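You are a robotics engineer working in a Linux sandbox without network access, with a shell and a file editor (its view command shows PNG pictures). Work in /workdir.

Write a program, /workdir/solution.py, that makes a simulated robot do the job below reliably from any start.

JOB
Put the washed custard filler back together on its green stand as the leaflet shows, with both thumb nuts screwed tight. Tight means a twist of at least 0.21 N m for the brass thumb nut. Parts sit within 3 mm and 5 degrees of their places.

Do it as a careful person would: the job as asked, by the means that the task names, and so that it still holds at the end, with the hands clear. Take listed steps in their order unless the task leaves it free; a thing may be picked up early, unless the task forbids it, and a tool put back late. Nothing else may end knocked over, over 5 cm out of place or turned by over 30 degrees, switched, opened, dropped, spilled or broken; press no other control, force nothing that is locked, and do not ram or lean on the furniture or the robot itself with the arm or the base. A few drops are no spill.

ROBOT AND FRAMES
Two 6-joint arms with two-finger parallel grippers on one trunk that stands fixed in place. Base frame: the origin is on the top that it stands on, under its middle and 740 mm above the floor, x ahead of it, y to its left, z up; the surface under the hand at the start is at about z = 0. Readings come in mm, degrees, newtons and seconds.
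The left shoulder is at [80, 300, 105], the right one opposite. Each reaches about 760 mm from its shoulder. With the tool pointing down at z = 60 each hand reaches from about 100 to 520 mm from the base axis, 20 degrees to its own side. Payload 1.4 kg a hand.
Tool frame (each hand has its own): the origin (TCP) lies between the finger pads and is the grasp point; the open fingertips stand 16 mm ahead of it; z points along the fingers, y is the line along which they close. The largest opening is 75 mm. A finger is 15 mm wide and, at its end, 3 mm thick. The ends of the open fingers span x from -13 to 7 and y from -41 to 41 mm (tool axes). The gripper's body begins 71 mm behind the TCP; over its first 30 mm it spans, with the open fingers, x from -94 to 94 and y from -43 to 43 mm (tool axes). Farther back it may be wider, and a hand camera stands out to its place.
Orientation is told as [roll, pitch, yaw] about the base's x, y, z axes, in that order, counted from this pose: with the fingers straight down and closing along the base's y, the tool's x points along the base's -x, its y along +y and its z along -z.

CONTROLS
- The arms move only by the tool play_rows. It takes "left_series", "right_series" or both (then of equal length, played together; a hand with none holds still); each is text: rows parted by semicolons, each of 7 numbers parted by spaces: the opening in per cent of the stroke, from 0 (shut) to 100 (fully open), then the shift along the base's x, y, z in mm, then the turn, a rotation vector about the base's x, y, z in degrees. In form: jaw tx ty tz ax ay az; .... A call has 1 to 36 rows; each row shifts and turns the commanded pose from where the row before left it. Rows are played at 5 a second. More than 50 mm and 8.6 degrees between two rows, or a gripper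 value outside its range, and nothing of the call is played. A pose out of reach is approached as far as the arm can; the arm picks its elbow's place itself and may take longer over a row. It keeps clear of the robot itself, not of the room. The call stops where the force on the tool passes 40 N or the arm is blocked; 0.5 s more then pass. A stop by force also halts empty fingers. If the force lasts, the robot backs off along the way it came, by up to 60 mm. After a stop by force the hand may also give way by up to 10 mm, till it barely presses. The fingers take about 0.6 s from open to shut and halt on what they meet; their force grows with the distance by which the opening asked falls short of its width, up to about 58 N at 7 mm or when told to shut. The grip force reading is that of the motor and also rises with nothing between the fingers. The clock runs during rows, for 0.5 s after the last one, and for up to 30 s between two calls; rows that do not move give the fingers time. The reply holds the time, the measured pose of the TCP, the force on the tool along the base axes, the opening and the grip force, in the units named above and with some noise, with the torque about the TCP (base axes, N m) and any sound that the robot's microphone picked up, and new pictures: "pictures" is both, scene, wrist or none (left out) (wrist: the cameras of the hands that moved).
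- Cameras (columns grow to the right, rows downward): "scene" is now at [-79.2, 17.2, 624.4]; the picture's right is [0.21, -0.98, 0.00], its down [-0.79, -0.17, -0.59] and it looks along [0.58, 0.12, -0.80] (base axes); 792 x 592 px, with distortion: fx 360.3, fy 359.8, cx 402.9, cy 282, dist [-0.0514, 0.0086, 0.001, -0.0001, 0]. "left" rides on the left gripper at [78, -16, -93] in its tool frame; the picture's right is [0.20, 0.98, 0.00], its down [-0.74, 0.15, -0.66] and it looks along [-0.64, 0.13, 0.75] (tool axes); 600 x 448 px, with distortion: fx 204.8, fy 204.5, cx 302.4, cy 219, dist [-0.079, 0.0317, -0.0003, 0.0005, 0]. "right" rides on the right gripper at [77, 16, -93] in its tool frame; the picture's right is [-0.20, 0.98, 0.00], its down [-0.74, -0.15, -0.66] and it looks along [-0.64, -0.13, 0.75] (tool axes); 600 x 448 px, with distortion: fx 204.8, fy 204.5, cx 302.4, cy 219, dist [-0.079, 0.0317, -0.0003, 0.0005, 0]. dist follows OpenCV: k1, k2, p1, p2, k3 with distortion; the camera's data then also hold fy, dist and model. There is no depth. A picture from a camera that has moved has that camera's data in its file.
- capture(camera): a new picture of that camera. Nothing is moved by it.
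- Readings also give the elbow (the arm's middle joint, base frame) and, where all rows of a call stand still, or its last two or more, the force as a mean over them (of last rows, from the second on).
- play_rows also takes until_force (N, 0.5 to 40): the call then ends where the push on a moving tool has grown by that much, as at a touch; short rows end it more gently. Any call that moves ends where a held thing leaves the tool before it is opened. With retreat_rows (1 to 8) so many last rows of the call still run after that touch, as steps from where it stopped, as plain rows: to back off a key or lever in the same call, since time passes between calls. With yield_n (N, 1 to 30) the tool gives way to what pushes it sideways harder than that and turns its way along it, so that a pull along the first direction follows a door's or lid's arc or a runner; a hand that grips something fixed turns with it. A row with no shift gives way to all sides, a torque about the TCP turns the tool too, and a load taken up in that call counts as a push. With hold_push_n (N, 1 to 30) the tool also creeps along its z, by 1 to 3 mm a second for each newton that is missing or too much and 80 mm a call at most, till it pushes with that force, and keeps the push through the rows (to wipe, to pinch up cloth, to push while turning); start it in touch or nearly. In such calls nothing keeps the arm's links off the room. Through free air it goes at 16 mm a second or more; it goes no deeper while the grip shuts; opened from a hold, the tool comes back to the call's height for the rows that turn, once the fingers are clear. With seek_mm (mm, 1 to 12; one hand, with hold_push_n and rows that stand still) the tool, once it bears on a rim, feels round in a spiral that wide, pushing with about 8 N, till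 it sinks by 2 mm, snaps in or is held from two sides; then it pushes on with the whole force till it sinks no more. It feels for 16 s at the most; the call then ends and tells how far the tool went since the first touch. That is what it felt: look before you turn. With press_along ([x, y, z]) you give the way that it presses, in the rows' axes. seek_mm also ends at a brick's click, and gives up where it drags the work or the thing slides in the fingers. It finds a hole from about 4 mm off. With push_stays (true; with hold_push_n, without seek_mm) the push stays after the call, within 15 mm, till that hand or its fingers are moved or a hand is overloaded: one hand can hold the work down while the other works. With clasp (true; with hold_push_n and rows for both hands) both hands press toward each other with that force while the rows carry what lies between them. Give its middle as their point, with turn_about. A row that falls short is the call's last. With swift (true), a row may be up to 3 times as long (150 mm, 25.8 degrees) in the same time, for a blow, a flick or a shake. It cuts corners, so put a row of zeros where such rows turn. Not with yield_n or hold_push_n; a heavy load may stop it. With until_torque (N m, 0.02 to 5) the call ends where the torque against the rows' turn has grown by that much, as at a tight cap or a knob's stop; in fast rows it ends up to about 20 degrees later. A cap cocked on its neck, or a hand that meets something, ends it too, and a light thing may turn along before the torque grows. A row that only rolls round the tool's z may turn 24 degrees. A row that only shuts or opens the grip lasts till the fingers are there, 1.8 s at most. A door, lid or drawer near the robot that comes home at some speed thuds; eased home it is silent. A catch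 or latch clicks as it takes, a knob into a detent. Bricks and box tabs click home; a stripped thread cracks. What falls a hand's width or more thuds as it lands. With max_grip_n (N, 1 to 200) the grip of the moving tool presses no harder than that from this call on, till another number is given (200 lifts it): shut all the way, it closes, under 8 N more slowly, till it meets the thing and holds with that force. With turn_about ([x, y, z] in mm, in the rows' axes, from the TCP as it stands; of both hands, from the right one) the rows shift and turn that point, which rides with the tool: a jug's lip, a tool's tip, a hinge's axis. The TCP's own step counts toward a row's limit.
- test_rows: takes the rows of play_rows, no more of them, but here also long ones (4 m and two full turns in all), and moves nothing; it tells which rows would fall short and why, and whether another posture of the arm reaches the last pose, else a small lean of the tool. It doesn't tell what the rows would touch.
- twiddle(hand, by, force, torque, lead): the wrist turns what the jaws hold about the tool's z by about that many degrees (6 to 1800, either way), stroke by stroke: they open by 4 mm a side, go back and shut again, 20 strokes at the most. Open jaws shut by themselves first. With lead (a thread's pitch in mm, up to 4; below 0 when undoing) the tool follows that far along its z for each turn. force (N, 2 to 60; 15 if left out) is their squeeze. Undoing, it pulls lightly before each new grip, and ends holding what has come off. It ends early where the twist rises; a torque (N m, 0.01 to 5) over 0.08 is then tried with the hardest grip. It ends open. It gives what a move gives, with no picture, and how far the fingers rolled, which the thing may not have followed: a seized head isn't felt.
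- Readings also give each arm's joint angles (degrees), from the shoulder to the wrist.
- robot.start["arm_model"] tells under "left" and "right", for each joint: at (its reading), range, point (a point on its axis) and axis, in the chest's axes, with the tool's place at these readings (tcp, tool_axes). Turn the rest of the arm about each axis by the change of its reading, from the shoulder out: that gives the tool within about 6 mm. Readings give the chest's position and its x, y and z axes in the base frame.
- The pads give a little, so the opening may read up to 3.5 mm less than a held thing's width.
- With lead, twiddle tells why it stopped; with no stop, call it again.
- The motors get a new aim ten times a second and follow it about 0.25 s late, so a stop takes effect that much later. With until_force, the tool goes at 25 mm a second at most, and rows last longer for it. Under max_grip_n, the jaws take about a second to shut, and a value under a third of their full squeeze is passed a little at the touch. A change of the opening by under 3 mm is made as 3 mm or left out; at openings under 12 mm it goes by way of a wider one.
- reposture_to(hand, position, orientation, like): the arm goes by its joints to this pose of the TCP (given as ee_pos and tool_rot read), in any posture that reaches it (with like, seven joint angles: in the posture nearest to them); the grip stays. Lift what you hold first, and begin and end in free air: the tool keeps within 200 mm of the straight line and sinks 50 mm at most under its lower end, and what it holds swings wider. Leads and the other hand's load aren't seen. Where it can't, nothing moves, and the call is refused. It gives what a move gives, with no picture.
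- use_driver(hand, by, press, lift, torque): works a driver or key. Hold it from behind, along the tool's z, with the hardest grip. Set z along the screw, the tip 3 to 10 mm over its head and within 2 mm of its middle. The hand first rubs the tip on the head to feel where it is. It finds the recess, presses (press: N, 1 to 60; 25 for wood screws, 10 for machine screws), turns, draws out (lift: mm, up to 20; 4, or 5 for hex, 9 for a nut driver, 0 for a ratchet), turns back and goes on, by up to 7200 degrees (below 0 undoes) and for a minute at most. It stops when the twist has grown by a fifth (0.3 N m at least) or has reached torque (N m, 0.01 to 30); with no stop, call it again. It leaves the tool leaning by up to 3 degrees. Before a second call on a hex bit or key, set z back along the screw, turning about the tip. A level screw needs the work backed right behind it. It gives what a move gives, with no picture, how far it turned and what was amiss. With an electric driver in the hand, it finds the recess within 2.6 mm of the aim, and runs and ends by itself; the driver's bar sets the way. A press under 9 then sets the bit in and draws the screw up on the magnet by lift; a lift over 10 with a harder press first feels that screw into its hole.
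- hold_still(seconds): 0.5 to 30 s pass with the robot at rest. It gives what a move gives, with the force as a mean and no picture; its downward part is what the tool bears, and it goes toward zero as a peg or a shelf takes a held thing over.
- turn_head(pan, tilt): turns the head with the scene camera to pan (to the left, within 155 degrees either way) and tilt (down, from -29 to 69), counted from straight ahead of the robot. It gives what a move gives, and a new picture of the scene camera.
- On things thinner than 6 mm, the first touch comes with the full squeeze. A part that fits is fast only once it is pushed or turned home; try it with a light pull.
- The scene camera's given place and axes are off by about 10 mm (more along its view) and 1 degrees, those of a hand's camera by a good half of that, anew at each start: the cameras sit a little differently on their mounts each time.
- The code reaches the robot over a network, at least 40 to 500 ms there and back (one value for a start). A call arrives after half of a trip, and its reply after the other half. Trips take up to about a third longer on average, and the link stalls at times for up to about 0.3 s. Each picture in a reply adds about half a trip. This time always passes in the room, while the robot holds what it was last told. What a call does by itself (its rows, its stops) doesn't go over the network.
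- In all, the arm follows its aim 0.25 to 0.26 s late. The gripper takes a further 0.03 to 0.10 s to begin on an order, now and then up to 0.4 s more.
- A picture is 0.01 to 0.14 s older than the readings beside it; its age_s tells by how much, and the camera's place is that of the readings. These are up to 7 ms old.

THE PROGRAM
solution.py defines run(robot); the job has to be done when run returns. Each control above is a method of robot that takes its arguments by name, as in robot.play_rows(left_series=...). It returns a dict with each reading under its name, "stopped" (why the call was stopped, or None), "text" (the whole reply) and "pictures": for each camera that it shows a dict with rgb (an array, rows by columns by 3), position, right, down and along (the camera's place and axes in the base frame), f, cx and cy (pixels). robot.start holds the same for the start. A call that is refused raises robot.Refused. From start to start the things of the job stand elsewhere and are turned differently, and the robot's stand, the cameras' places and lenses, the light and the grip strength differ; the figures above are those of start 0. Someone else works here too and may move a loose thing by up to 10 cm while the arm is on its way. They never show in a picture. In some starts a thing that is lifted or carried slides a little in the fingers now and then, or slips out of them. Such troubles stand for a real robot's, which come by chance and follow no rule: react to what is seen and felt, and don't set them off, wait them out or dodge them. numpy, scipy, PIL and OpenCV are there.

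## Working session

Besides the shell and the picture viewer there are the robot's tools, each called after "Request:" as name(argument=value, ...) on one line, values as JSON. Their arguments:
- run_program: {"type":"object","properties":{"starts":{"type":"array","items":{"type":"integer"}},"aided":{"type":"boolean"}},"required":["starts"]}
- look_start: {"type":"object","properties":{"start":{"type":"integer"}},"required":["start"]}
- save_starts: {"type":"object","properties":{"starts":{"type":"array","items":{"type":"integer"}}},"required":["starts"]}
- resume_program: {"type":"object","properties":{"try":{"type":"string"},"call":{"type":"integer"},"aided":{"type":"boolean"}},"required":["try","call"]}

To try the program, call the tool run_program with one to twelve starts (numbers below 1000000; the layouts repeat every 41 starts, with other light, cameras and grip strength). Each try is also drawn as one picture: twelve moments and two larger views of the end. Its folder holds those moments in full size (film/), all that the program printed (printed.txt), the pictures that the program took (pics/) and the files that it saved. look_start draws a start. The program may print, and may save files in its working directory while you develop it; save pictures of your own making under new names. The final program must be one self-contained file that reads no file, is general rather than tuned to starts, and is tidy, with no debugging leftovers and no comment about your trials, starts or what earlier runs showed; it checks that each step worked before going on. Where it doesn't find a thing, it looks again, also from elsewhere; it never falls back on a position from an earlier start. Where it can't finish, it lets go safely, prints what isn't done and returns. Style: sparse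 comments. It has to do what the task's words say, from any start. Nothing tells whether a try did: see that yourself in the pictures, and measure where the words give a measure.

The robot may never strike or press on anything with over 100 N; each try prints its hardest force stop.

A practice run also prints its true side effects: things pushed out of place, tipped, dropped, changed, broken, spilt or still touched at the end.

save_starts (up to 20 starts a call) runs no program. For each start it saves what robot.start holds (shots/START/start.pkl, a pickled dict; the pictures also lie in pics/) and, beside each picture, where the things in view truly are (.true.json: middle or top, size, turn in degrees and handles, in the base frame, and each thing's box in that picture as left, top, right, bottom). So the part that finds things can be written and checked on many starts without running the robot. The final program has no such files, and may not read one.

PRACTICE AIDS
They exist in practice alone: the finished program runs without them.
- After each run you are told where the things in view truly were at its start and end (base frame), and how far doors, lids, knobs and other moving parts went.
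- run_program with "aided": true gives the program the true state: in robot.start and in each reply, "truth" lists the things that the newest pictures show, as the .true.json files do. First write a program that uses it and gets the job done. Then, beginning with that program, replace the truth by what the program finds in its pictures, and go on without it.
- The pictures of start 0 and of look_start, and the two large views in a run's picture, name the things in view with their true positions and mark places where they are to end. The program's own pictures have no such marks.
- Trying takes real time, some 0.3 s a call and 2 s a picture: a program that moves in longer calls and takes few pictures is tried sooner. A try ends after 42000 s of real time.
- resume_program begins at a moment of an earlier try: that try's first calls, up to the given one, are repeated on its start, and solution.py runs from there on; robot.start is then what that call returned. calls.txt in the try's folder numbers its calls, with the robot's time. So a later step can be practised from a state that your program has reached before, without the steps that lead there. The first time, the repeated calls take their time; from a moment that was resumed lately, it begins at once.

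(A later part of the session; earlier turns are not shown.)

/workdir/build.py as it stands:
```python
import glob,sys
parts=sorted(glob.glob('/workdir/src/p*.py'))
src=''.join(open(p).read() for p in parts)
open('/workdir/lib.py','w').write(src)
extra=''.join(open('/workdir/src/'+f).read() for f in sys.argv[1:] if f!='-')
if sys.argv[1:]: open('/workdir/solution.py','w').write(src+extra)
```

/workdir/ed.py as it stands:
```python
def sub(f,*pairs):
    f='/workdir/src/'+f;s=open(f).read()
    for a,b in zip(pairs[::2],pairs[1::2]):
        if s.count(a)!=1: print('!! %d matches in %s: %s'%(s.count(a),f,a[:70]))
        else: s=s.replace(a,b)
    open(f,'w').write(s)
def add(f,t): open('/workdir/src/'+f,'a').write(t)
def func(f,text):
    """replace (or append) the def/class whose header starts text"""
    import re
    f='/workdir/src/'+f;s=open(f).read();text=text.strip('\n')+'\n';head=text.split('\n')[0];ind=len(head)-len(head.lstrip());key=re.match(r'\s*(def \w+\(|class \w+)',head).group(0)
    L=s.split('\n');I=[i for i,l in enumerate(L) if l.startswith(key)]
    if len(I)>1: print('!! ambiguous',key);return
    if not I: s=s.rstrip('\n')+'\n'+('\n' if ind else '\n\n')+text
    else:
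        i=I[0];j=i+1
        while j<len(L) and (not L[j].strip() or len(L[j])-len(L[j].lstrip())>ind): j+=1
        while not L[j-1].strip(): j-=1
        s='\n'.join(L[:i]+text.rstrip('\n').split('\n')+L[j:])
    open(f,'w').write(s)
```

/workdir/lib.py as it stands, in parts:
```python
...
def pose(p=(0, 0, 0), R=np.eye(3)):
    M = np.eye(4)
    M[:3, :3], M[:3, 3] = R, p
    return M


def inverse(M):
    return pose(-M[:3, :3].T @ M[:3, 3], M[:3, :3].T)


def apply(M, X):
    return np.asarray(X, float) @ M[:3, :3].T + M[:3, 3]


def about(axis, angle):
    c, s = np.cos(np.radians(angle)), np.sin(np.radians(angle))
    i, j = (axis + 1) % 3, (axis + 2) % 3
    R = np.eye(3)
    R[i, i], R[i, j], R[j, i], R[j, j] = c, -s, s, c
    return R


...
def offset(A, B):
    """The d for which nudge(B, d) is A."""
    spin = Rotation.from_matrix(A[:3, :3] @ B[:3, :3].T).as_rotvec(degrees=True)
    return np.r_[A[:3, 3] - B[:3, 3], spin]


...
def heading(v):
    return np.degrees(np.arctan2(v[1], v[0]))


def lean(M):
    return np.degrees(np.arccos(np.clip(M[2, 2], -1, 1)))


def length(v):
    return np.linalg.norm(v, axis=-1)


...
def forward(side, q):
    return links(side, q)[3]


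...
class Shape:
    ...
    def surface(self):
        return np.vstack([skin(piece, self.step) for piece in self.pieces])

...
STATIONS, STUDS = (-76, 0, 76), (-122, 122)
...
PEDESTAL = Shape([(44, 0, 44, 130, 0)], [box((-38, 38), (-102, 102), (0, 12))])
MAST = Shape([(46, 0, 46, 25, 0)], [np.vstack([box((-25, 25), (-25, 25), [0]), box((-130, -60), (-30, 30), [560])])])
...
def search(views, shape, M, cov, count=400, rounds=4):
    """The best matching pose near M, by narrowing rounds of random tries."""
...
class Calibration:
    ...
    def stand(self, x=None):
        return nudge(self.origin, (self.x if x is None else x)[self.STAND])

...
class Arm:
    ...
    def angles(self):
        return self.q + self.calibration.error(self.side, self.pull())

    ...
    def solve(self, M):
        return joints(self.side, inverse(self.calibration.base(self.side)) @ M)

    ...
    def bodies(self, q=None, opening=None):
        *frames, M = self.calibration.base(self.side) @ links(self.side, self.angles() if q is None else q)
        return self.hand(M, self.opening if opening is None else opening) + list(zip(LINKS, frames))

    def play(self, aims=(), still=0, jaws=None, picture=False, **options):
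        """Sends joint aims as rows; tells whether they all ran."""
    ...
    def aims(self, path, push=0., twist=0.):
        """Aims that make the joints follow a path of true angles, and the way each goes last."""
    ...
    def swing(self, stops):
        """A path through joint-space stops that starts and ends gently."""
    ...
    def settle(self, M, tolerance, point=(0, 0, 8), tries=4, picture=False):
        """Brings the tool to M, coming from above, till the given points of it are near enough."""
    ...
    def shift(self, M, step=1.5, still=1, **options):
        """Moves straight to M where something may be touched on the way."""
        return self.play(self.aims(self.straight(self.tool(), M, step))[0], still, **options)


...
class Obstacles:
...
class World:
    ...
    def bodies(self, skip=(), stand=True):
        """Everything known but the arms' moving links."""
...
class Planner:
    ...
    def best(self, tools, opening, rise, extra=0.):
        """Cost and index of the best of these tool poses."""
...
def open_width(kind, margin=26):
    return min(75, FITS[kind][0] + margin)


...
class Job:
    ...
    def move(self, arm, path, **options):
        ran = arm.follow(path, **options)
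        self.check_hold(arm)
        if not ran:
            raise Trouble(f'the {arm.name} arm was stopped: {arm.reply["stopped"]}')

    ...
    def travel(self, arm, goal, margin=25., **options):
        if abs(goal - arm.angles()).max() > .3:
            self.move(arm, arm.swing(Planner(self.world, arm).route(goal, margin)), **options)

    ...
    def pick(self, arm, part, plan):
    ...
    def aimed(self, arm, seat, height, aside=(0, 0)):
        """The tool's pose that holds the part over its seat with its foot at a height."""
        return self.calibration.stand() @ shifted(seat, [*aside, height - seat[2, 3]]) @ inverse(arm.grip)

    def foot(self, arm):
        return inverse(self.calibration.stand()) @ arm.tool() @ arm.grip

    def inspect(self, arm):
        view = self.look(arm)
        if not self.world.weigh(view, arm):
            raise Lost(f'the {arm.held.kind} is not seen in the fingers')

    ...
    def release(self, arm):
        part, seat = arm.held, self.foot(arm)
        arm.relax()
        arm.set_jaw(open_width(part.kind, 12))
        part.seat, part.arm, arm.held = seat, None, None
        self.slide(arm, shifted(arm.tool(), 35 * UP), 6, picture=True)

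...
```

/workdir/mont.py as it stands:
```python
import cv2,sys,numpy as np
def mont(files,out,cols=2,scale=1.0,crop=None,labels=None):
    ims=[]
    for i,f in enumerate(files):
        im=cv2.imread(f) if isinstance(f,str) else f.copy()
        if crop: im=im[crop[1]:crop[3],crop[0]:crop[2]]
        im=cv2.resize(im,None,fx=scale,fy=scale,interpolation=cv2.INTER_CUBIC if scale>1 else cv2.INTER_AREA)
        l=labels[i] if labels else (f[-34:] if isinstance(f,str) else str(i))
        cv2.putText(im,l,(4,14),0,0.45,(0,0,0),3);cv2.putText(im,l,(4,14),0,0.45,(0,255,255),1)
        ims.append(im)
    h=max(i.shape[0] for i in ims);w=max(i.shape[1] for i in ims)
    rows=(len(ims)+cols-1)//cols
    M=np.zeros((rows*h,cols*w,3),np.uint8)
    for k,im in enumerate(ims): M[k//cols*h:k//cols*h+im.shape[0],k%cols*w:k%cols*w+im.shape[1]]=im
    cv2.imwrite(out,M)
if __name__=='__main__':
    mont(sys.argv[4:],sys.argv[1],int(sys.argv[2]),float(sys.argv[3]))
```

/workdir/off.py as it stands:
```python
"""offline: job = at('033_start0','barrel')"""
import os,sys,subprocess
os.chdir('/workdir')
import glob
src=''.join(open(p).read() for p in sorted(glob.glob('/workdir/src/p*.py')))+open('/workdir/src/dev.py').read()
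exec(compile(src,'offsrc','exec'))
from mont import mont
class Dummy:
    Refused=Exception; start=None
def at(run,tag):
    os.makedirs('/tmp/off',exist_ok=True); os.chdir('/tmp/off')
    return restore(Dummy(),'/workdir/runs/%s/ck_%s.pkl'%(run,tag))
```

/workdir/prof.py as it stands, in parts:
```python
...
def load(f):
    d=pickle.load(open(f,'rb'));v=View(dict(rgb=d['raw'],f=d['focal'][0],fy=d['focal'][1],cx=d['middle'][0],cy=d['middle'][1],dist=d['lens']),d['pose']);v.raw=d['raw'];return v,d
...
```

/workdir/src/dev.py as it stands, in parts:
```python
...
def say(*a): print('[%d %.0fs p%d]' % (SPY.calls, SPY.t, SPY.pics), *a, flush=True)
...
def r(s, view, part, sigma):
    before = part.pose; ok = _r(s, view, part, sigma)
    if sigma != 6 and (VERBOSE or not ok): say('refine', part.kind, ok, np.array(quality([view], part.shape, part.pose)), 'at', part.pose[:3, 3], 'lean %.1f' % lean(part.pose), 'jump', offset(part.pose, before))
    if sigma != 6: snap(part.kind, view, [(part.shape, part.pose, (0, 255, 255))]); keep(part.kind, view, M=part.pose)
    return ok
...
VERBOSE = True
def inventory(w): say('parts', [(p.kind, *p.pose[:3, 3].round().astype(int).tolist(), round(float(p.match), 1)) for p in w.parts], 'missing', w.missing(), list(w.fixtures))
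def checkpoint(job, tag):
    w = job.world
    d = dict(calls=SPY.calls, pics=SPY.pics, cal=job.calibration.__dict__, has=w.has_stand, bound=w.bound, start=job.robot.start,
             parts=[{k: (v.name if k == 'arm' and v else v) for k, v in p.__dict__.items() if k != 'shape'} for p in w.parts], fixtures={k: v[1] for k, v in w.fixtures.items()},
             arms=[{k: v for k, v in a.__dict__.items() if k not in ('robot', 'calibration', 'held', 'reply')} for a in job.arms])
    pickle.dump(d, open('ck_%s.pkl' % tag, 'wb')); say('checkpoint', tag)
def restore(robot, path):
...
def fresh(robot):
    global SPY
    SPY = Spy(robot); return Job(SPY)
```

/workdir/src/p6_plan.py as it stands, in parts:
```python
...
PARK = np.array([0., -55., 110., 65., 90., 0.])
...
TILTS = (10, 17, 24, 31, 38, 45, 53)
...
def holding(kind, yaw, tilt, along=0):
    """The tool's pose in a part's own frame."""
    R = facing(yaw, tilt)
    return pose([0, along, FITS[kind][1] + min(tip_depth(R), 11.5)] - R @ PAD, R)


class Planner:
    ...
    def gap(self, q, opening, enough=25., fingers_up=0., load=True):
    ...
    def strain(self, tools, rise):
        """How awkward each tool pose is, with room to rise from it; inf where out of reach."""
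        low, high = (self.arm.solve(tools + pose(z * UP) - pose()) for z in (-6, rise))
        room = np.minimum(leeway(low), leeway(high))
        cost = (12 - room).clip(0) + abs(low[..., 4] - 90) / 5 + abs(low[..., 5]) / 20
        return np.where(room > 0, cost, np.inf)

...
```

Request:
resume_program(try="033_start0", call=209, aided=true)

```text
start 0: the program ran to its end; ended at 713 s after 35 calls; force stops 0; side effects: none; picture: runs/036_start0/film.png
truly, at the start (base frame, mm): custard filler stand middle [315.0, 50.0, 84.0], turned -90.0 degrees; white nozzle middle [408.0, 368.0, 26.0], turned 17.0 degrees; white nozzle middle [209.0, 99.0, 26.0], turned -172.0 degrees; white nozzle middle [131.0, 104.0, 26.0], turned -152.0 degrees; blue gasket middle [255.0, -260.0, 18.0], turned -90.0 degrees; red valve middle [245.0, 420.0, 42.0], turned -90.0 degrees; red valve middle [245.0, 350.0, 42.0], turned -90.0 degrees; red valve middle [245.0, 280.0, 42.0], turned -90.0 degrees; amber barrel middle [355.0, 473.0, 31.0], turned 30.0 degrees; amber barrel middle [208.0, 32.0, 31.0], turned 175.0 degrees; amber barrel middle [167.0, 487.0, 31.0], turned -76.0 degrees; clamp plate middle [345.0, -260.0, 19.0], turned -90.0 degrees; wooden push bar middle [460.0, -266.0, 21.0], turned 52.0 degrees; black piston middle [490.0, -60.0, 44.0], turned -4.0 degrees; black piston middle [452.0, 250.0, 44.0], turned -57.0 degrees; black piston middle [461.0, 91.0, 44.0], turned 20.0 degrees
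truly, at the end (base frame, mm): custard filler stand middle [315.0, 50.0, 84.0], turned -90.0 degrees; white nozzle middle [315.0, -26.0, 74.0], turned 153.0 degrees; blue gasket middle [315.0, 50.0, 82.0], turned -90.0 degrees; red valve middle [471.0, -40.0, 9.0], turned -33.0 degrees; red valve middle [434.0, 72.0, 9.0], turned 76.0 degrees; amber barrel middle [315.0, 51.0, 115.0], turned -45.0 degrees; amber barrel middle [314.0, -25.0, 115.0], turned 174.0 degrees; amber barrel middle [314.0, 127.0, 115.0], turned -120.0 degrees; clamp plate middle [316.0, 50.0, 149.0], turned -90.0 degrees; wooden push bar middle [460.0, -266.0, 22.0], turned 52.0 degrees; black piston middle [490.0, -60.0, 44.0], turned -4.0 degrees; black piston middle [452.0, 250.0, 44.0], turned -57.0 degrees; black piston middle [461.0, 91.0, 44.0], turned 20.0 degrees; brass thumb nut middle [181.0, -77.0, 9.0], turned 34.0 degrees; brass thumb nut middle [152.0, 31.0, 9.0], turned 9.0 degrees; leaflet middle [639.0, 50.0, 133.0], turned -90.0 degrees
3] [0.2 0. ] yaw 0.2 pull [ 1.8 -2.2  0.6 -1.9  1.4  1. ] F [3.5 2.6 0.9] op 51.1 57.6
[231 684s p71]    play r foot [ -1.34   0.02 171.58] [-0.2  0.5] yaw -0.0 pull [ 0.9 -2.1  0.5 -2.   0.4  0.6] F [3.4 3.4 0.4] op 51.1 57.9
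[232 687s p71]    play r foot [ -0.56  -0.4  171.11] [-0.  -0.1] yaw -0.0 pull [ 1.4 -1.8 -0.1 -1.3  1.   0.8] F [3.3 3.3 0.6] op 51.1 57.7
[233 690s p71]    play r foot [ -0.77  -1.4  172.  ] [-0.1  0. ] yaw -0.1 pull [ 1.5 -1.6 -0.2 -1.4  0.8  0.7] F [2.5 2.8 0.3] op 51.1 57.6
[233 690s p71] settle False 4 [-0.8  -1.4  -0.   -0.01 -0.06 -0.11]
[234 691s p72]    play r foot [ -0.67  -1.3  171.99] [-0.1  0. ] yaw -0.1 pull [ 1.5 -1.6 -0.1 -1.5  0.8  0.7] F [2.6 3.1 0.4] op 51.1 57.9
[234 691s p72] weigh plate True [0.68 0.04 0.81] jump [ 0.01  0.07 -0.01  0.09  0.81 -0.06] foot [ -0.74  -1.32 171.99] up [-0.16  0.82]
[235 694s p72]    play r foot [ -1.4    0.54 170.77] [0. 0.] yaw -0.0 pull [ 1.  -1.7 -0.3 -1.2  0.7  0.5] F [3.  2.8 0. ] op 51.1 57.7
[236 696s p72]    play r foot [  0.77   0.17 171.83] [ 0.1 -0.1] yaw -0.1 pull [ 1.6 -1.9  0.1 -1.5  1.1  0.7] F [4.4 3.  0.2] op 51.1 58.1
[237 699s p72]    play r foot [ -1.41  -0.76 170.35] [-0.1  0.1] yaw 0.2 pull [ 1.1 -1.5 -0.7 -1.   0.8  0.8] F [4.2 3.2 0.4] op 51.1 57.7
[238 702s p72]    play r foot [  0.16  -0.07 171.88] [-0.1  0. ] yaw -0.1 pull [ 1.3 -1.7 -0.2 -1.3  0.7  0.6] F [4.2 2.6 0.5] op 51.1 57.6
[238 702s p72] settle True 4 [ 0.15 -0.07 -0.12 -0.   -0.06 -0.08]
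[239 703s p73]    play r foot [ -0.2   0.  172. ] [-0.2 -0. ] yaw -0.1 pull [ 1.1 -1.6 -0.4 -1.1  0.6  0.5] F [3.2 3.1 1.3] op 51.1 57.7
[239 703s p73] weigh plate True [0.69 0.02 0.81] jump [ 0.04 -0.07  0.   -0.06  0.03  0.11] foot [ -0.13  -0.03 171.98] up [-0.04  0.03]
[240 706s p73]    play r foot [ -1.01  -1.07 161.23] [ 0.3 -0.2] yaw -0.2 pull [ 0.4 -1.4 -0.6 -1.2 -1.5 -0.7] F [3.4 3.1 0.9] op 51.1 58.1
[241 708s p73]    play r foot [ -2.07  -0.97 146.95] [0.1 0. ] yaw -0.1 pull [ 1.  -1.4 -0.2 -1.7  0.7 -0.7] F [ 3.1  2.9 -0.5] op 51.1 57.3
[242 709s p73]    play r foot [ -2.07  -0.86 146.85] [ 0.  -0.1] yaw -0.0 pull [ 0.8 -1.2 -0.7 -1.3  0.1 -0.2] F [ 2.   1.3 -1.5] op 51.1 57.5
[243 711s p73]    play r foot [ -0.38   1.03 147.86] [-0.4 -0.5] yaw -0.0 pull [ 0.8 -1.2 -0.6 -0.8  0.  -0.2] F [ 1.6  1.5 -0.6] op 64.2 0.0
[244 713s p74]    q [0.74 0.15 0.81]
[244 713s p74] seated plate [-1.61 -2.33 -0.4   0.09  0.53 -0.28]
[244 713s p74] checkpoint plate
[244 713s p74] [([345.0, -260.0, 19.0], 0, -90.0)]
```

```bash
cd /workdir && cat > /tmp/e.py <<'E'
from ed import *
add('p6_plan.py','''

def plan_strokes(world, arm, nut, seat):
    """Sweep, tilt and starting yaw of the widest clockwise stroke that the arm can give a nut on this seat."""
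    planner, yaws, found = Planner(world, arm, [nut], PARK), np.arange(0, -720, -6), (0, 0, 0)
    for tilt in TILTS[:5]:
        tools = np.array([seat @ holding('nut', yaw, tilt) for yaw in yaws[:60]])
        ok = np.isfinite(planner.strain(tools, 24))
        ok[ok] = [planner.gap(q, 42, 6, 7., False) > 5 for q in arm.solve(tools[ok])]
        run = 0
        for yaw, free in zip(yaws, np.tile(ok, 2)):
            run = (run + 6) * free
            if min(run - 6, 150) > found[0] + 5:
                found = min(run - 6, 150), tilt, yaw + run - 6
    return found
''')
E
PYTHONPATH=. python /tmp/e.py; cat > t1.py <<'E'
from off import *
job=at('036_start0','plate');w=job.world;inventory(w)
nut=[p for p in w.parts if p.kind=='nut'][0]
for y in STUDS:
    seat=job.calibration.stand()@pose([0,y,152])
    for arm in job.arms:
        t=time.time();r=plan_strokes(w,arm,nut,seat);print(y,arm.name,r,time.time()-t)
        if r[0]:
            for a in (0,.5,1): print('   ',arm.solve(seat@holding('nut',r[2]-a*r[0],r[1])).round())
E
python t1.py
```

```text
[244 0s p74] parts [('gasket', 313, 50, 80, 1.5), ('plate', 313, 50, 146, 1.1), ('rack', 275, 350, -1, 1.6), ('bar', 456, -270, 12, 1.8), ('valve', 313, 50, 77, 2.6), ('valve', 312, -26, 77, 2.5), ('valve', 313, 126, 77, 2.6), ('piston', 453, 250, -3, 1.6), ('piston', 484, -63, 0, 1.3), ('piston', 458, 86, -1, 1.5), ('barrel', 313, 126, 84, 1.4), ('barrel', 312, -26, 84, 1.5), ('nut', 180, -75, 0, 1.3), ('nut', 150, 30, -2, 1.4), ('nozzle', 313, 126, 48, 1.4), ('nozzle', 312, -26, 48, 1.5), ('nozzle', 313, 50, 48, 1.5), ('barrel', 313, 50, 84, 1.4)] missing [] ['leaflet', 'rails']
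-122 left (np.int64(114), 38, np.int64(0)) 0.06780195236206055
    [ 64.  30.  59.  72. 123.  58.]
    [55. 15. 83. 44. 88. -1.]
    [ 47.  32.  57.  75.  55. -62.]
-122 right (np.int64(126), 38, np.int64(-252)) 0.053011178970336914
    [ 30.   5.  89.  77.  52. -74.]
    [ 42. -13. 109.  46.  88.  -2.]
    [ 55.   3.  90.  73. 125.  69.]
122 left (np.int64(126), 24, np.int64(-324)) 0.0644989013671875
    [ 33.  -0.  94.  78. 112.  67.]
    [ 27.  -8. 103.  62.  89.   0.]
    [ 22.  -0.  94.  78.  67. -67.]
122 right (np.int64(54), 38, np.int64(-270)) 0.023712635040283203
    [ 58.  39.  44.  63.  71. -25.]
    [62. 34. 53. 55. 89.  0.]
    [ 67.  39.  43.  64. 108.  26.]
```

```bash
cd /workdir && cat > src/x1.py <<'E'

def tr(arm, name):
    return [(t['centre'], t['yaw'], t['tilt'], {k: v for k, v in t.items() if k not in ('name', 'centre', 'size', 'yaw', 'tilt', 'box', 'foot_top_z')}) for t in arm.reply.get('truth', []) if name in t['name'] and t['centre'][2] > 100]
def run(robot):
    global VERBOSE
    job = restore(robot, '/workdir/runs/036_start0/ck_plate.pkl'); w = job.world; cal = job.calibration; VERBOSE = False
    arm = job.arms[1]; y = -122
    part = min([p for p in w.parts if p.kind == 'nut'], key=lambda p: p.pose[1, 3])
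    sweep, tilt, yaw = plan_strokes(w, arm, part, cal.stand() @ pose([0, y, 152]))
    def plan():
        tools = np.array([part.pose @ holding('nut', a, tilt) for a in range(0, 360, 15)])
        c, k = Planner(w, arm, (), PARK).best(tools, open_width('nut'), 45)
        return c, tools[k], None
    job.pick(arm, part, plan)
    a0 = heading((inverse(arm.grip))[:3, 1]) - 90
    seat = pose([0, y, 152], about(2, yaw - 3 - a0))
    say('seat', sweep, tilt, yaw, arm.solve(job.aimed(arm, seat, 170)), 'op', arm.opening)
    job.travel(arm, arm.solve(job.aimed(arm, seat, 184)), picture=True); job.inspect(arm)
    for _ in range(2):
        arm.settle(job.aimed(arm, seat, 172), .6, apply(arm.grip, [0, 0, 0])); job.inspect(arm); say(job.foot(arm)[:3, 3], tr(arm, 'nut'))
    checkpoint(job, 'over')
    for z in (168, 165, 162, 159):
        arm.shift(job.aimed(arm, seat, z), picture=True); say('z', z, job.foot(arm)[:3, 3], arm.force, tr(arm, 'nut'))
    z = job.foot(arm)[2, 3]
    checkpoint(job, 'on')
    for a in range(0, sweep - 20, 24):
        path = arm.solve(np.array([job.aimed(arm, seat @ pose(R=about(2, -b)), z - 1) for b in np.arange(a + 6, a + 25, 6)]))
        arm.play(arm.aims(path, 2)[0], 1, picture=True)
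        say('turn', a + 24, job.foot(arm)[:3, 3], arm.force, arm.moment, tr(arm, 'nut'))
    job.inspect(arm)
    job.release(arm); say(tr(arm, 'nut')); checkpoint(job, 'started')
E
python build.py dev.py x1.py && python -c "import solution"
```

```text
(no output)
```

Request:
resume_program(try="036_start0", call=244, aided=true)

```text
start 0: the program crashed; ended at 725 s after 4 calls; force stops 0; side effects: none; picture: runs/037_start0/film.png
truly, at the start (base frame, mm): custard filler stand middle [315.0, 50.0, 84.0], turned -90.0 degrees; white nozzle middle [408.0, 368.0, 26.0], turned 17.0 degrees; white nozzle middle [209.0, 99.0, 26.0], turned -172.0 degrees; white nozzle middle [131.0, 104.0, 26.0], turned -152.0 degrees; blue gasket middle [255.0, -260.0, 18.0], turned -90.0 degrees; red valve middle [245.0, 420.0, 42.0], turned -90.0 degrees; red valve middle [245.0, 350.0, 42.0], turned -90.0 degrees; red valve middle [245.0, 280.0, 42.0], turned -90.0 degrees; amber barrel middle [355.0, 473.0, 31.0], turned 30.0 degrees; amber barrel middle [208.0, 32.0, 31.0], turned 175.0 degrees; amber barrel middle [167.0, 487.0, 31.0], turned -76.0 degrees; clamp plate middle [345.0, -260.0, 19.0], turned -90.0 degrees; wooden push bar middle [460.0, -266.0, 21.0], turned 52.0 degrees; black piston middle [490.0, -60.0, 44.0], turned -4.0 degrees; black piston middle [452.0, 250.0, 44.0], turned -57.0 degrees; black piston middle [461.0, 91.0, 44.0], turned 20.0 degrees
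truly, at the end (base frame, mm): custard filler stand middle [315.0, 50.0, 84.0], turned -90.0 degrees; white nozzle middle [315.0, 50.0, 74.0], turned -43.0 degrees; white nozzle middle [315.0, 126.0, 74.0], turned -122.0 degrees; blue gasket middle [315.0, 50.0, 82.0], turned -90.0 degrees; red valve middle [471.0, -40.0, 9.0], turned -33.0 degrees; amber barrel middle [315.0, 51.0, 115.0], turned -45.0 degrees; amber barrel middle [314.0, -25.0, 115.0], turned 174.0 degrees; amber barrel middle [314.0, 127.0, 115.0], turned -120.0 degrees; clamp plate middle [316.0, 50.0, 149.0], turned -90.0 degrees; wooden push bar middle [460.0, -266.0, 22.0], turned 52.0 degrees; black piston middle [490.0, -60.0, 44.0], turned -4.0 degrees; black piston middle [452.0, 250.0, 44.0], turned -57.0 degrees; black piston middle [461.0, 91.0, 44.0], turned 20.0 degrees; brass thumb nut middle [181.0, -77.0, 9.0], turned 34.0 degrees; brass thumb nut middle [152.0, 31.0, 9.0], turned 9.0 degrees
[248 725s p76] !! play_rows None {'right hand out of reach, approached as far as the arm can': "row 4 (row 4: the arm would meet the robot's body; short by 4.0 mm and 0.0 degrees)"}
Traceback (most recent call last):
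  File "solution.py", line 1548, in run
    job.pick(arm, part, plan)
    ~~~~~~~~^^^^^^^^^^^^^^^^^
  File "solution.py", line 1341, in pick
    self.slide(arm, shifted(grasp, 6 * UP), 5, still=0)
    ~~~~~~~~~~^^^^^^^^^^^^^^^^^^^^^^^^^^^^^^^^^^^^^^^^^
  File "solution.py", line 1254, in slide
    self.move(arm, arm.straight(arm.tool(), M, step), **options)
    ~~~~~~~~~^^^^^^^^^^^^^^^^^^^^^^^^^^^^^^^^^^^^^^^^^^^^^^^^^^^
  File "solution.py", line 1236, in move
    raise Trouble(f'the {arm.name} arm was stopped: {arm.reply["stopped"]}')
<run_path>.Trouble: the right arm was stopped: None
```

```bash
cd /workdir && cat > t1.py <<'E'
from off import *
job=at('036_start0','plate');w=job.world
f=open('/workdir/runs/037_start0/plays.pkl','rb');P=[]
while 1:
    try:P.append(pickle.load(f))
    except EOFError:break
arm=job.arms[1]
for p in P:
    q=p['q'];print(q,forward(-1,q)[:3,3])
    for n,b in zip('fing palm cam upper fore wrist'.split(),arm.bodies(q,54)):
        print('  ',n,[round(Obstacles([o]).gap([b],200,False)) for o in [(MAST,pose()),(PEDESTAL,pose([60,-300,0])),arm.bodies(q,54)[3]]])
E
python t1.py; tail -5 runs/037_start0/calls.txt | cut -c1-300; ls runs/037_start0/film
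```

```text
[ 64.93 -33.95 131.81  39.76  91.04   6.08] [165.8 -70.  142.9]
   fing [107, 112, 156]
   palm [113, 162, 155]
   cam [122, 67, 58]
   upper [198, -41, -35]
   fore [124, 141, -30]
   wrist [119, 170, 141]
[ 64.13 -31.69 146.92  22.98  89.44   5.56] [166.4 -67.1  71.2]
   fing [99, 85, 124]
   palm [105, 93, 121]
   cam [116, 51, 32]
   upper [198, -41, -35]
   fore [126, 129, -28]
   wrist [113, 126, 101]
[ 65.46 -32.08 149.21  20.28  91.12   6.24] [164.8 -66.8  63.8]
   fing [95, 82, 117]
   palm [101, 87, 115]
   cam [115, 42, 31]
   upper [198, -41, -35]
   fore [119, 125, -28]
   wrist [107, 118, 94]
[ 65.6  -30.4  151.88  15.98  90.71   6.35] [163.6 -64.8  49.3]
   fing [93, 77, 113]
   palm [99, 75, 111]
   cam [113, 28, 34]
   upper [197, -41, -35]
   fore [117, 115, -27]
   wrist [106, 109, 92]
244 712.8 s play_rows
245 717.3 s play_rows
246 720.0 s play_rows
247 722.6 s play_rows
248 724.6 s play_rows
00_620s.png
01_620s.png
02_659s.png
03_659s.png
04_659s.png
05_659s.png
06_694s.png
07_694s.png
08_694s.png
09_694s.png
10_725s.png
11_725s.png
```

View /workdir/runs/037_start0/film.png

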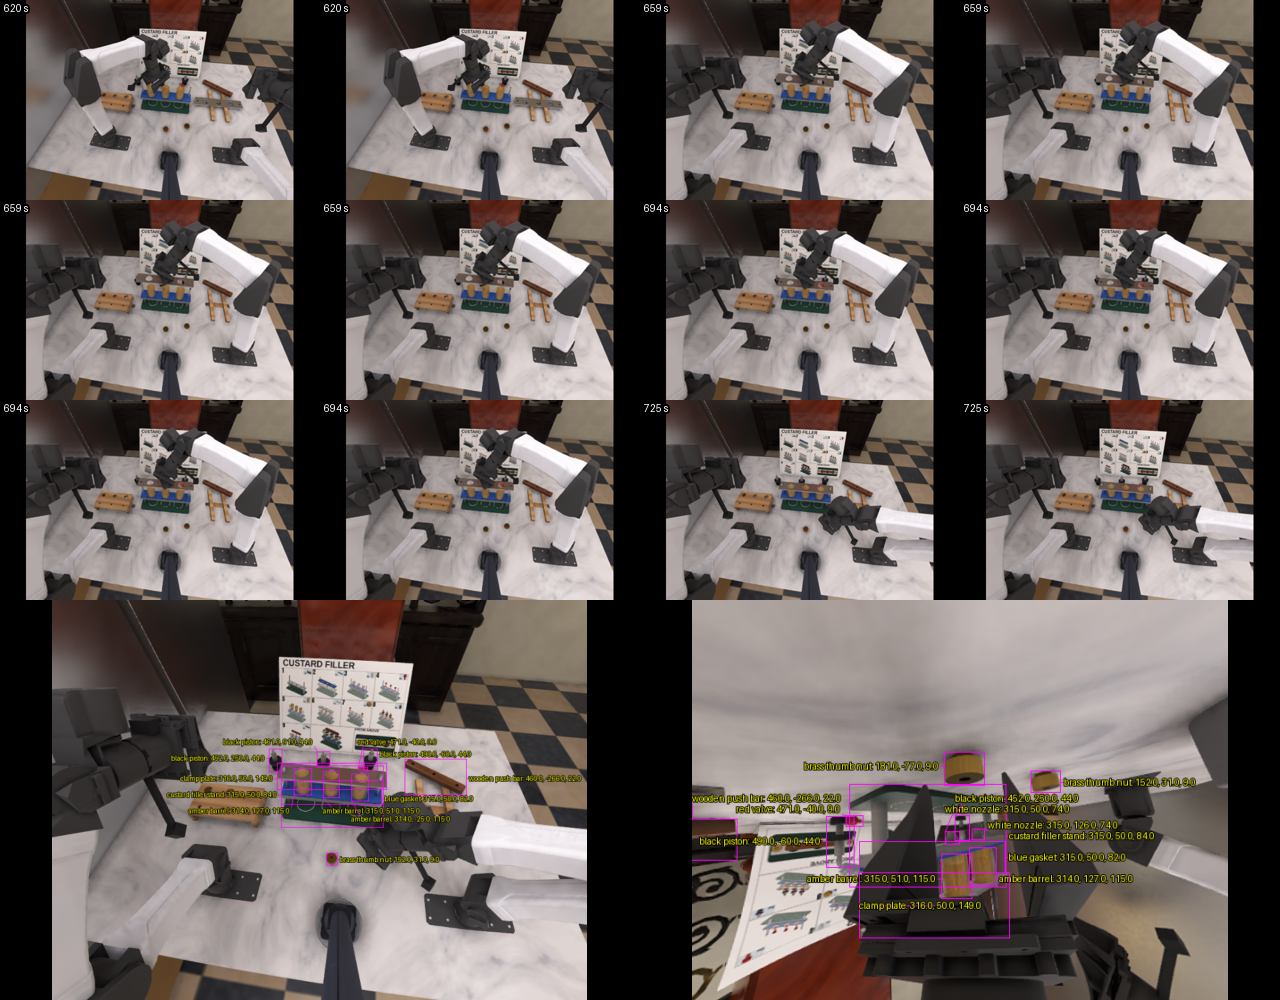

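```bash
cd /workdir && cat > src/x1.py <<'E'

def run(robot):
    job = fresh(robot); w = job.world
    for arm in job.arms:
        job.move(arm, arm.swing([arm.angles(), arm.angles() - [0, 30, 0, 0, 0, 0], PARK]))
    out = []
    rng = np.random.default_rng(1)
    for arm in job.arms[::-1]:
        other = job.arms[arm is job.arms[0]]
        obs = dict(ped=Obstacles([(PEDESTAL, pose([60, 300 * arm.side, 0]))]), mast=Obstacles([(MAST, pose())]), other=Obstacles(other.bodies(other.aim)))
        def gaps(q):
            b = arm.bodies(q, 75); g = {k: o.gap(b[:3] + b[4:], 150, False) for k, o in obs.items()}
            g['upper'] = Obstacles([b[3]]).gap(b[:3] + b[5:], 150, False); return g
        for key in ('ped', 'mast', 'other', 'upper'):
            n = 0
            while n < (60 if arm.side < 0 else 25):
                q = rng.uniform([-100, -70, 40, -30, 40, -100], [140, 70, 168, 84, 140, 100])
                M = forward(arm.side, q)
                if not 10 < M[2, 3] < 320 or not 0 < 180 - lean(M) < 60 or M[0, 3] < 0: continue
                g = gaps(q)
                if not (0 < g[key] < (70 if key != 'other' else 110)) or min(v for k, v in g.items() if k != key) < g[key] + (-5 if key in ('ped', 'upper') else 20): continue
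                q0 = np.r_[q[0] if key in ('ped', 'upper') else 0, -10, 100, 60, q[4], q[5]]
                way = [arm.aim, *np.linspace(arm.aim, q0, 4)[1:], *np.linspace(q0, q, 13)[1:]]
                rows = [np.r_[100, offset(forward(arm.side, b), forward(arm.side, a))] for a, b in zip(way, way[1:])]
                r = robot.test_rows(**{arm.name + '_series': ';'.join(' '.join(f'{v:.4f}' for v in row) for row in rows)})
                if n < 2 and arm.side < 0: print(key, g, r['text'][:600], list(r))
                out.append(dict(side=arm.side, key=key, way=way, text=r['text'], g=g, other=other.aim)); n += 1
    pickle.dump(out, open('guard.pkl', 'wb'))
E
python build.py dev.py x1.py && python -c "import solution"
```

```text
(no output)
```

Request:
run_program(starts=[0])

```text
start 0: the program ran to its end; ended at 109 s after 342 calls; force stops 0; side effects: none; picture: runs/038_start0/film.png
truly, at the start (base frame, mm): custard filler stand middle [315.0, 50.0, 84.0], turned -90.0 degrees; white nozzle middle [408.0, 368.0, 26.0], turned 17.0 degrees; white nozzle middle [209.0, 99.0, 26.0], turned -172.0 degrees; white nozzle middle [131.0, 104.0, 26.0], turned -152.0 degrees; blue gasket middle [255.0, -260.0, 18.0], turned -90.0 degrees; red valve middle [245.0, 420.0, 42.0], turned -90.0 degrees; red valve middle [245.0, 350.0, 42.0], turned -90.0 degrees; red valve middle [245.0, 280.0, 42.0], turned -90.0 degrees; amber barrel middle [355.0, 473.0, 31.0], turned 30.0 degrees; amber barrel middle [208.0, 32.0, 31.0], turned 175.0 degrees; amber barrel middle [167.0, 487.0, 31.0], turned -76.0 degrees; clamp plate middle [345.0, -260.0, 19.0], turned -90.0 degrees; wooden push bar middle [460.0, -266.0, 21.0], turned 52.0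 degrees; black piston middle [490.0, -60.0, 44.0], turned -4.0 degrees; black piston middle [452.0, 250.0, 44.0], turned -57.0 degrees; black piston middle [461.0, 91.0, 44.0], turned 20.0 degrees
truly, at the end (base frame, mm): custard filler stand middle [315.0, 50.0, 84.0], turned -90.0 degrees; white nozzle middle [408.0, 368.0, 26.0], turned 17.0 degrees; white nozzle middle [209.0, 99.0, 26.0], turned -172.0 degrees; white nozzle middle [131.0, 104.0, 26.0], turned -152.0 degrees; blue gasket middle [255.0, -260.0, 18.0], turned -90.0 degrees; red valve middle [245.0, 420.0, 42.0], turned -90.0 degrees; red valve middle [245.0, 350.0, 42.0], turned -90.0 degrees; red valve middle [245.0, 280.0, 42.0], turned -90.0 degrees; amber barrel middle [355.0, 473.0, 31.0], turned 30.0 degrees; amber barrel middle [208.0, 32.0, 31.0], turned 175.0 degrees; amber barrel middle [167.0, 487.0, 31.0], turned -76.0 degrees; clamp plate middle [345.0, -260.0, 19.0], turned -90.0 degrees; wooden push bar middle [460.0, -266.0, 21.0], turned 52.0 degrees; black piston middle [490.0, -60.0, 44.0], turned -4.0 degrees; black piston middle [452.0, 250.0, 44.0], turned -57.0 degrees; black piston middle [461.0, 91.0, 44.0], turned 20.0 degrees
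ped {'ped': np.float64(27.040359879332698), 'mast': 150, 'other': 150, 'upper': np.float64(37.448232034447074)} every row is in reach ['stopped', 'text', 'every row is in reach', 'pictures']
ped {'ped': np.float64(19.15657585301905), 'mast': np.float64(72.08616011921794), 'other': 150, 'upper': np.float64(22.763896661356767)} every row is in reach ['stopped', 'text', 'every row is in reach', 'pictures']
mast {'ped': 150, 'mast': np.float64(39.481889992360614), 'other': 150, 'upper': np.float64(149.90706304276785)} every row is in reach ['stopped', 'text', 'every row is in reach', 'pictures']
mast {'ped': np.float64(127.85022606490134), 'mast': np.float64(8.238333609828118), 'other': np.float64(121.11851657898595), 'upper': np.float64(147.23968319710403)} every row is in reach ['stopped', 'text', 'every row is in reach', 'pictures']
other {'ped': 150, 'mast': np.float64(78.94223011309518), 'other': np.float64(48.312235128025975), 'upper': 150} every row is in reach ['stopped', 'text', 'every row is in reach', 'pictures']
other {'ped': 150, 'mast': np.float64(135.19418929321714), 'other': np.float64(69.1976215855636), 'upper': np.float64(116.64193066181372)} every row is in reach ['stopped', 'text', 'every row is in reach', 'pictures']
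upper {'ped': np.float64(88.05352482687343), 'mast': 150, 'other': 150, 'upper': np.float64(32.39736266095291)} every row is in reach ['stopped', 'text', 'every row is in reach', 'pictures']
upper {'ped': np.float64(69.84903422827738), 'mast': 150, 'other': 150, 'upper': np.float64(56.28122266391779)} every row is in reach ['stopped', 'text', 'every row is in reach', 'pictures']
```

```bash
cd /workdir && cat > t1.py <<'E'
from off import *
import re,collections
D=pickle.load(open('/workdir/runs/038_start0/guard.pkl','rb'))
for key in ('ped','mast','other','upper'):
    L=sorted([d for d in D if d['key']==key],key=lambda d:d['g'][key])
    print(key,' '.join('%d%s'%(d['g'][key],'' if 'every' in d['text'] else '*') for d in L))
print(collections.Counter(re.sub(r'[\d.]+','#',d['text'])[:260] for d in D).most_common(8))
E
python t1.py
```

```text
ped 1* 1* 4* 4* 4* 5 5* 6 6* 7* 8* 9* 9* 9* 10 10* 10 10 11* 13* 13 14* 15 16 18 18 19 19* 19 22* 23* 24 25 25 27 27 28 29* 33* 35 35 36 37 39 40 40 42 42 43 43 44 44 46 46 47 47 48 49 50 53* 54 54 54 56 57 57 57 59 59 61 61 62 62 62 62 63 63 64 64 65 65 67 67 68 69
mast 1 1 2 4 6 7 7 7 7* 8* 8 8* 8* 8 8 11* 11 11 12 13 13 14 15 15 15 16 18 19 20 22 22 23 24 25 25 26 26 28 28 29 29 29 31 33 33 35 37 37 38 38 39 41 41 42 43 43 43 45 46 48 48 49 49 50 50 51 54 54 54 54 56 56 56 57 60 63 64 64 65 65 66 67 67 68 69
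other 1* 2 3* 3* 5* 5* 6 7* 11 12 14 15 15 16* 16* 17 18 18 19 20* 20 20 22 26 28 30 33 41 42 42 43 43 43 44 45 45 46 48 51 51 52 54 54 54 56 58 58 59 61 63 63 64 65 65 65 66 67 68 69 70 70 72 72 72 73 75 79 79 81 81 81 81 84 84 86 86 89 90 90 92 92 98 108 108 109
upper 2 2 3 3 3 4* 4 8* 9 10 10 11 11 11 13 13 14 15 15 16 16 17 18 18* 18 19 20 21 22* 22 22 23 23 26 29 29 29 30* 30 32 32 32 35* 35 36 37 39 39 40 41 41 41 44 46 48 48 49 50 52 52 54 54 55 55 56 56 56 56 57 58 59 61 61 62 62 62 63 63 64 64 66 66 67 67 69
[('every row is in reach', 298), ("right hand would fall short: row # (row #: the arm would meet the robot's body; short by # mm and # degrees; no clear posture reaches the last pose from here)", 5), ("right hand would fall short: row #, #, #, #, #, #, #, #, #, #, #, #, # (row #: the arm would meet the robot's body; short by # mm and # degrees; another posture of the arm reaches the last pose)", 4), ("right hand would fall short: row # (row #: the arm would meet the robot's body; short by # mm and # degrees; no clear posture reaches the last pose from here; it does with the tool turned by [-#, #, -#] degrees about the base axes)", 2), ("right hand would fall short: row #, # (row #: the arm would meet the robot's body; short by # mm and # degrees; another posture of the arm reaches the last pose)", 2), ("right hand would fall short: row #, #, # (row #: the arm would meet the robot's body; short by # mm and # degrees; another posture of the arm reaches the last pose)", 2), ("right hand would fall short: row # (row #: the arm would meet the robot's body; short by # mm and # degrees; no clear posture reaches the last pose from here; it does with the tool turned by [#, #, -#] degrees about the base axes)", 2), ('right hand would fall short: row # (row #: the arm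 would meet the other arm; short by # mm and # degrees; no clear posture reaches the last pose from here; it does with the tool turned by [#, #, #] degrees about the base axes)', 2)]
```

```bash
cd /workdir && cat > t1.py <<'E'
from off import *
import re,collections
D=pickle.load(open('/workdir/runs/038_start0/guard.pkl','rb'))
job=at('036_start0','plate');job.calibration.x[:]=0
for d in sorted(D,key=lambda d:d['key']):
    m=re.search(r"\(row (\d+): the arm would meet (.*?); short by ([\d.]+) mm",d['text'])
    if not m: continue
    k=int(m[1]);a,b=d['way'][k-1],d['way'][k];s=d['side'];L=length(forward(s,a)[:3,3]-forward(s,b)[:3,3]);q=b+(a-b)*min(1,float(m[3])/L)
    arm=job.arms[s<0];other=job.arms[s>0];B=arm.bodies(q,75)
    O=[(PEDESTAL,pose([60,300*s,0])),(MAST,pose()),B[3],*other.bodies(d['other'])];on='ped mast upper of op oc ou ofo ow'.split()
    r=[]
    for i,n in enumerate('fing palm cam upper fore wrist'.split()):
        for o,nn in zip(O,on):
            if n=='upper' and nn in('ped','upper') or (n,nn)==('fore','upper'):continue
            X=apply(inverse(o[1])@B[i][1],B[i][0].surface());g=o[0].gap(X);j=g.argmin()
            r.append((g[j],n,nn,X[j],B[i][0].surface()[j]))
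    r.sort(key=lambda x:x[0])
    print(s,m[2][-5:],k,q.round(),'%.0f'%r[0][0],r[0][1],r[0][2],r[0][3].round(),r[0][4].round(),'| %.0f'%r[1][0],r[1][1],r[1][2])
E
python t1.py | sed 's/  */ /g'
```

```text
-1 body 14 [ 76. 18. 116. 4. 77. 56.] 16 cam mast [ 22. 42. 116.] [ 88. 3. -125.] | 69 fing ou
-1 body 13 [ 80. -26. 154. 8. 123. 89.] 5 cam mast [16. -3. 93.] [ 110. 7. -105.] | 63 wrist mast
-1 body 13 [ 98. 2. 124. 69. 130. -69.] -4 wrist mast [-14. -23. 222.] [ 36. 36. -44.] | 5 fore mast
-1 body 15 [ 84. 37. 94. 79. 111. -44.] 19 fing mast [54. -2. 42.] [-90. 64. -72.] | 25 palm mast
1 body 15 [ 74. -15. 140. 37. 69. 37.] 4 fing mast [20. 30. 53.] [ -8. -40. 13.] | 35 palm mast
-1 r arm 14 [ 72. 44. 52. 58. 84. -56.] 48 wrist of [ 48. -87. -9.] [ 36. 36. -105.] | 53 palm of
-1 body 15 [ 70. 48. 66. 45. 42. -37.] 32 palm ou [ 66. -63. -59.] [-83. -5. -66.] | 47 fing ou
-1 body 15 [ 79. 28. 102. 6. 88. 64.] 7 fing ou [-31. -43. -37.] [ 8. 40. 10.] | 49 palm ou
-1 r arm 15 [ 74. 37. 69. 18. 103. 89.] 3 cam oc [ 86. -27. -80.] [ 82. 32. -125.] | 10 fing of
-1 r arm 15 [ 71. 50. 44. 34. 107. -22.] 15 wrist of [ 6. -48. -0.] [ 36. 36. -105.] | 25 palm of
-1 r arm 15 [ 89. 32. 79. 20. 121. -38.] 8 fing ou [ 40. -44. 59.] [-90. 53. -72.] | 13 palm oc
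-1 r arm 15 [ 75. 45. 50. 73. 105. -91.] 54 wrist of [ 28. -109. -54.] [ 36. 36. -58.] | 59 wrist op
1 r arm 15 [ 77. 39. 53. 71. 51. -70.] 23 fing oc [ 90. 57. -65.] [-74. 64. -60.] | 33 fing ou
1 r arm 15 [ 71. 44. 45. 57. 58. -60.] 6 palm of [ 14. 44. -26.] [-94. 43. -90.] | 12 fing of
-1 body 5 [ 82. -7. 104. 62. 89. 86.] -25 cam mast [-50. 2. 273.] [ 108. 9. -103.] | 48 fing mast
-1 body 15 [ 23. -46. 139. 75. 73. 91.] 13 fing upper [47. 12. -0.] [-68. -64. -55.] | 14 fing ped
-1 body 14 [-96. -39. 156. 14. 74. 2.] 29 cam upper [ 47. 46. -59.] [ 82. 32. -125.] | 36 cam ped
-1 body 15 [-90. -20. 139. 62. 105. 67.] 19 fing ped [ -16. -118. 31.] [ 6. -38. 16.] | 33 fing upper
-1 body 15 [-33. -45. 160. 21. 105. -19.] 16 cam upper [ 15. -51. -46.] [ 88. 3. -125.] | 24 cam ped
-1 body 14 [ -5. -44. 153. 29. 65. 2.] -1 cam upper [ 33. 34. -27.] [ 86. 13. -125.] | 24 cam ped
-1 body 13 [-77. 9. 125. 74. 87. 15.] 20 cam upper [54. 50. 94.] [ 110. 7. -105.] | 21 fing ped
-1 body 15 [-81. 18. 125. 81. 72. -61.] 17 fing ped [ 15. -119. -2.] [ 6. -38. 16.] | 38 fing upper
-1 body 15 [ 54. -38. 148. 58. 55. 7.] 3 cam upper [19. 39. 57.] [ 88. 3. -125.] | 14 cam ped
-1 body 3 [111. -13. 101. 60. 127. 88.] -25 palm mast [-53. -2. 307.] [ 8. 33. -90.] | -16 fing mast
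-1 body 15 [-82. -7. 142. 53. 67. 23.] 12 fing ped [ 50. -110. 23.] [ -4. -47. -16.] | 28 cam upper
-1 body 3 [ 92. -12. 100. 60. 62. -83.] -14 palm mast [-38. -12. 323.] [-94. -10. -74.] | -8 fing mast
-1 body 15 [-84. 10. 132. 73. 125. 98.] 8 fing ped [ -44. -104. 20.] [ 8. -38. 9.] | 51 cam ped
-1 body 14 [-52. -40. 156. 34. 132. -26.] 11 cam upper [ 45. -47. -6.] [ 55. 20. -125.] | 13 cam ped
-1 body 3 [ 93. -17. 102. 61. 132. 79.] -17 cam mast [-32. 8. 262.] [ 104. 37. -105.] | 39 wrist mast
-1 body 3 [ 96. -14. 101. 60. 94. -37.] -13 fing mast [-36. -14. 292.] [-90. 53. -72.] | -12 palm mast
1 body 3 [109. -12. 101. 60. 133. -43.] -15 palm mast [-37. 12. 285.] [-94. -43. -90.] | -13 fing mast
1 body 14 [ 67. 23. 120. 77. 84. 58.] 16 fing ped [ 15. -118. 28.] [-6. 38. 16.] | 21 cam mast
1 body 12 [ 97. -24. 139. 32. 108. 9.] -4 fing mast [ -0. 20. 140.] [-52. -64. -55.] | 14 palm mast
1 body 15 [ 67. -51. 157. 46. 76. -76.] 18 fing ped [ 52. -117. 30.] [ 8. -44. -11.] | 28 cam upper
1 body 15 [ 63. -63. 153. 67. 138. -25.] 2 fing upper [ 17. 37. -32.] [-25. -64. -72.] | 7 palm ped
1 body 3 [111. -18. 102. 61. 126. 75.] -27 fing mast [-51. 1. 313.] [ 8. -59. -72.] | -19 palm mast
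-1 body 3 [107. -17. 102. 61. 117. 47.] -25 fing mast [-41. -2. 268.] [ -1. 58. -40.] | -8 palm mast
-1 body 3 [112. -19. 102. 61. 119. -78.] -22 palm mast [-47. 2. 327.] [-94. -43. -66.] | -19 fing mast
-1 body 15 [ 76. 16. 133. 74. 114. -51.] 33 fing ped [ 32. 130. 45.] [-77. 38. -59.] | 33 fing upper
-1 body 15 [ 79. 22. 121. 79. 101. -27.] 24 fing ped [ 37. 102. 36.] [-6. 38. 16.] | 25 cam upper
-1 body 15 [ 57. 19. 123. 80. 84. 2.] 10 cam upper [ 44. 18. 117.] [ 110. 7. -105.] | 25 fing ped
1 body 11 [ 84. -21. 128. 56. 84. 85.] 9 fing mast [ 17. 16. 112.] [ 8. -38. 9.] | 20 cam mast
```

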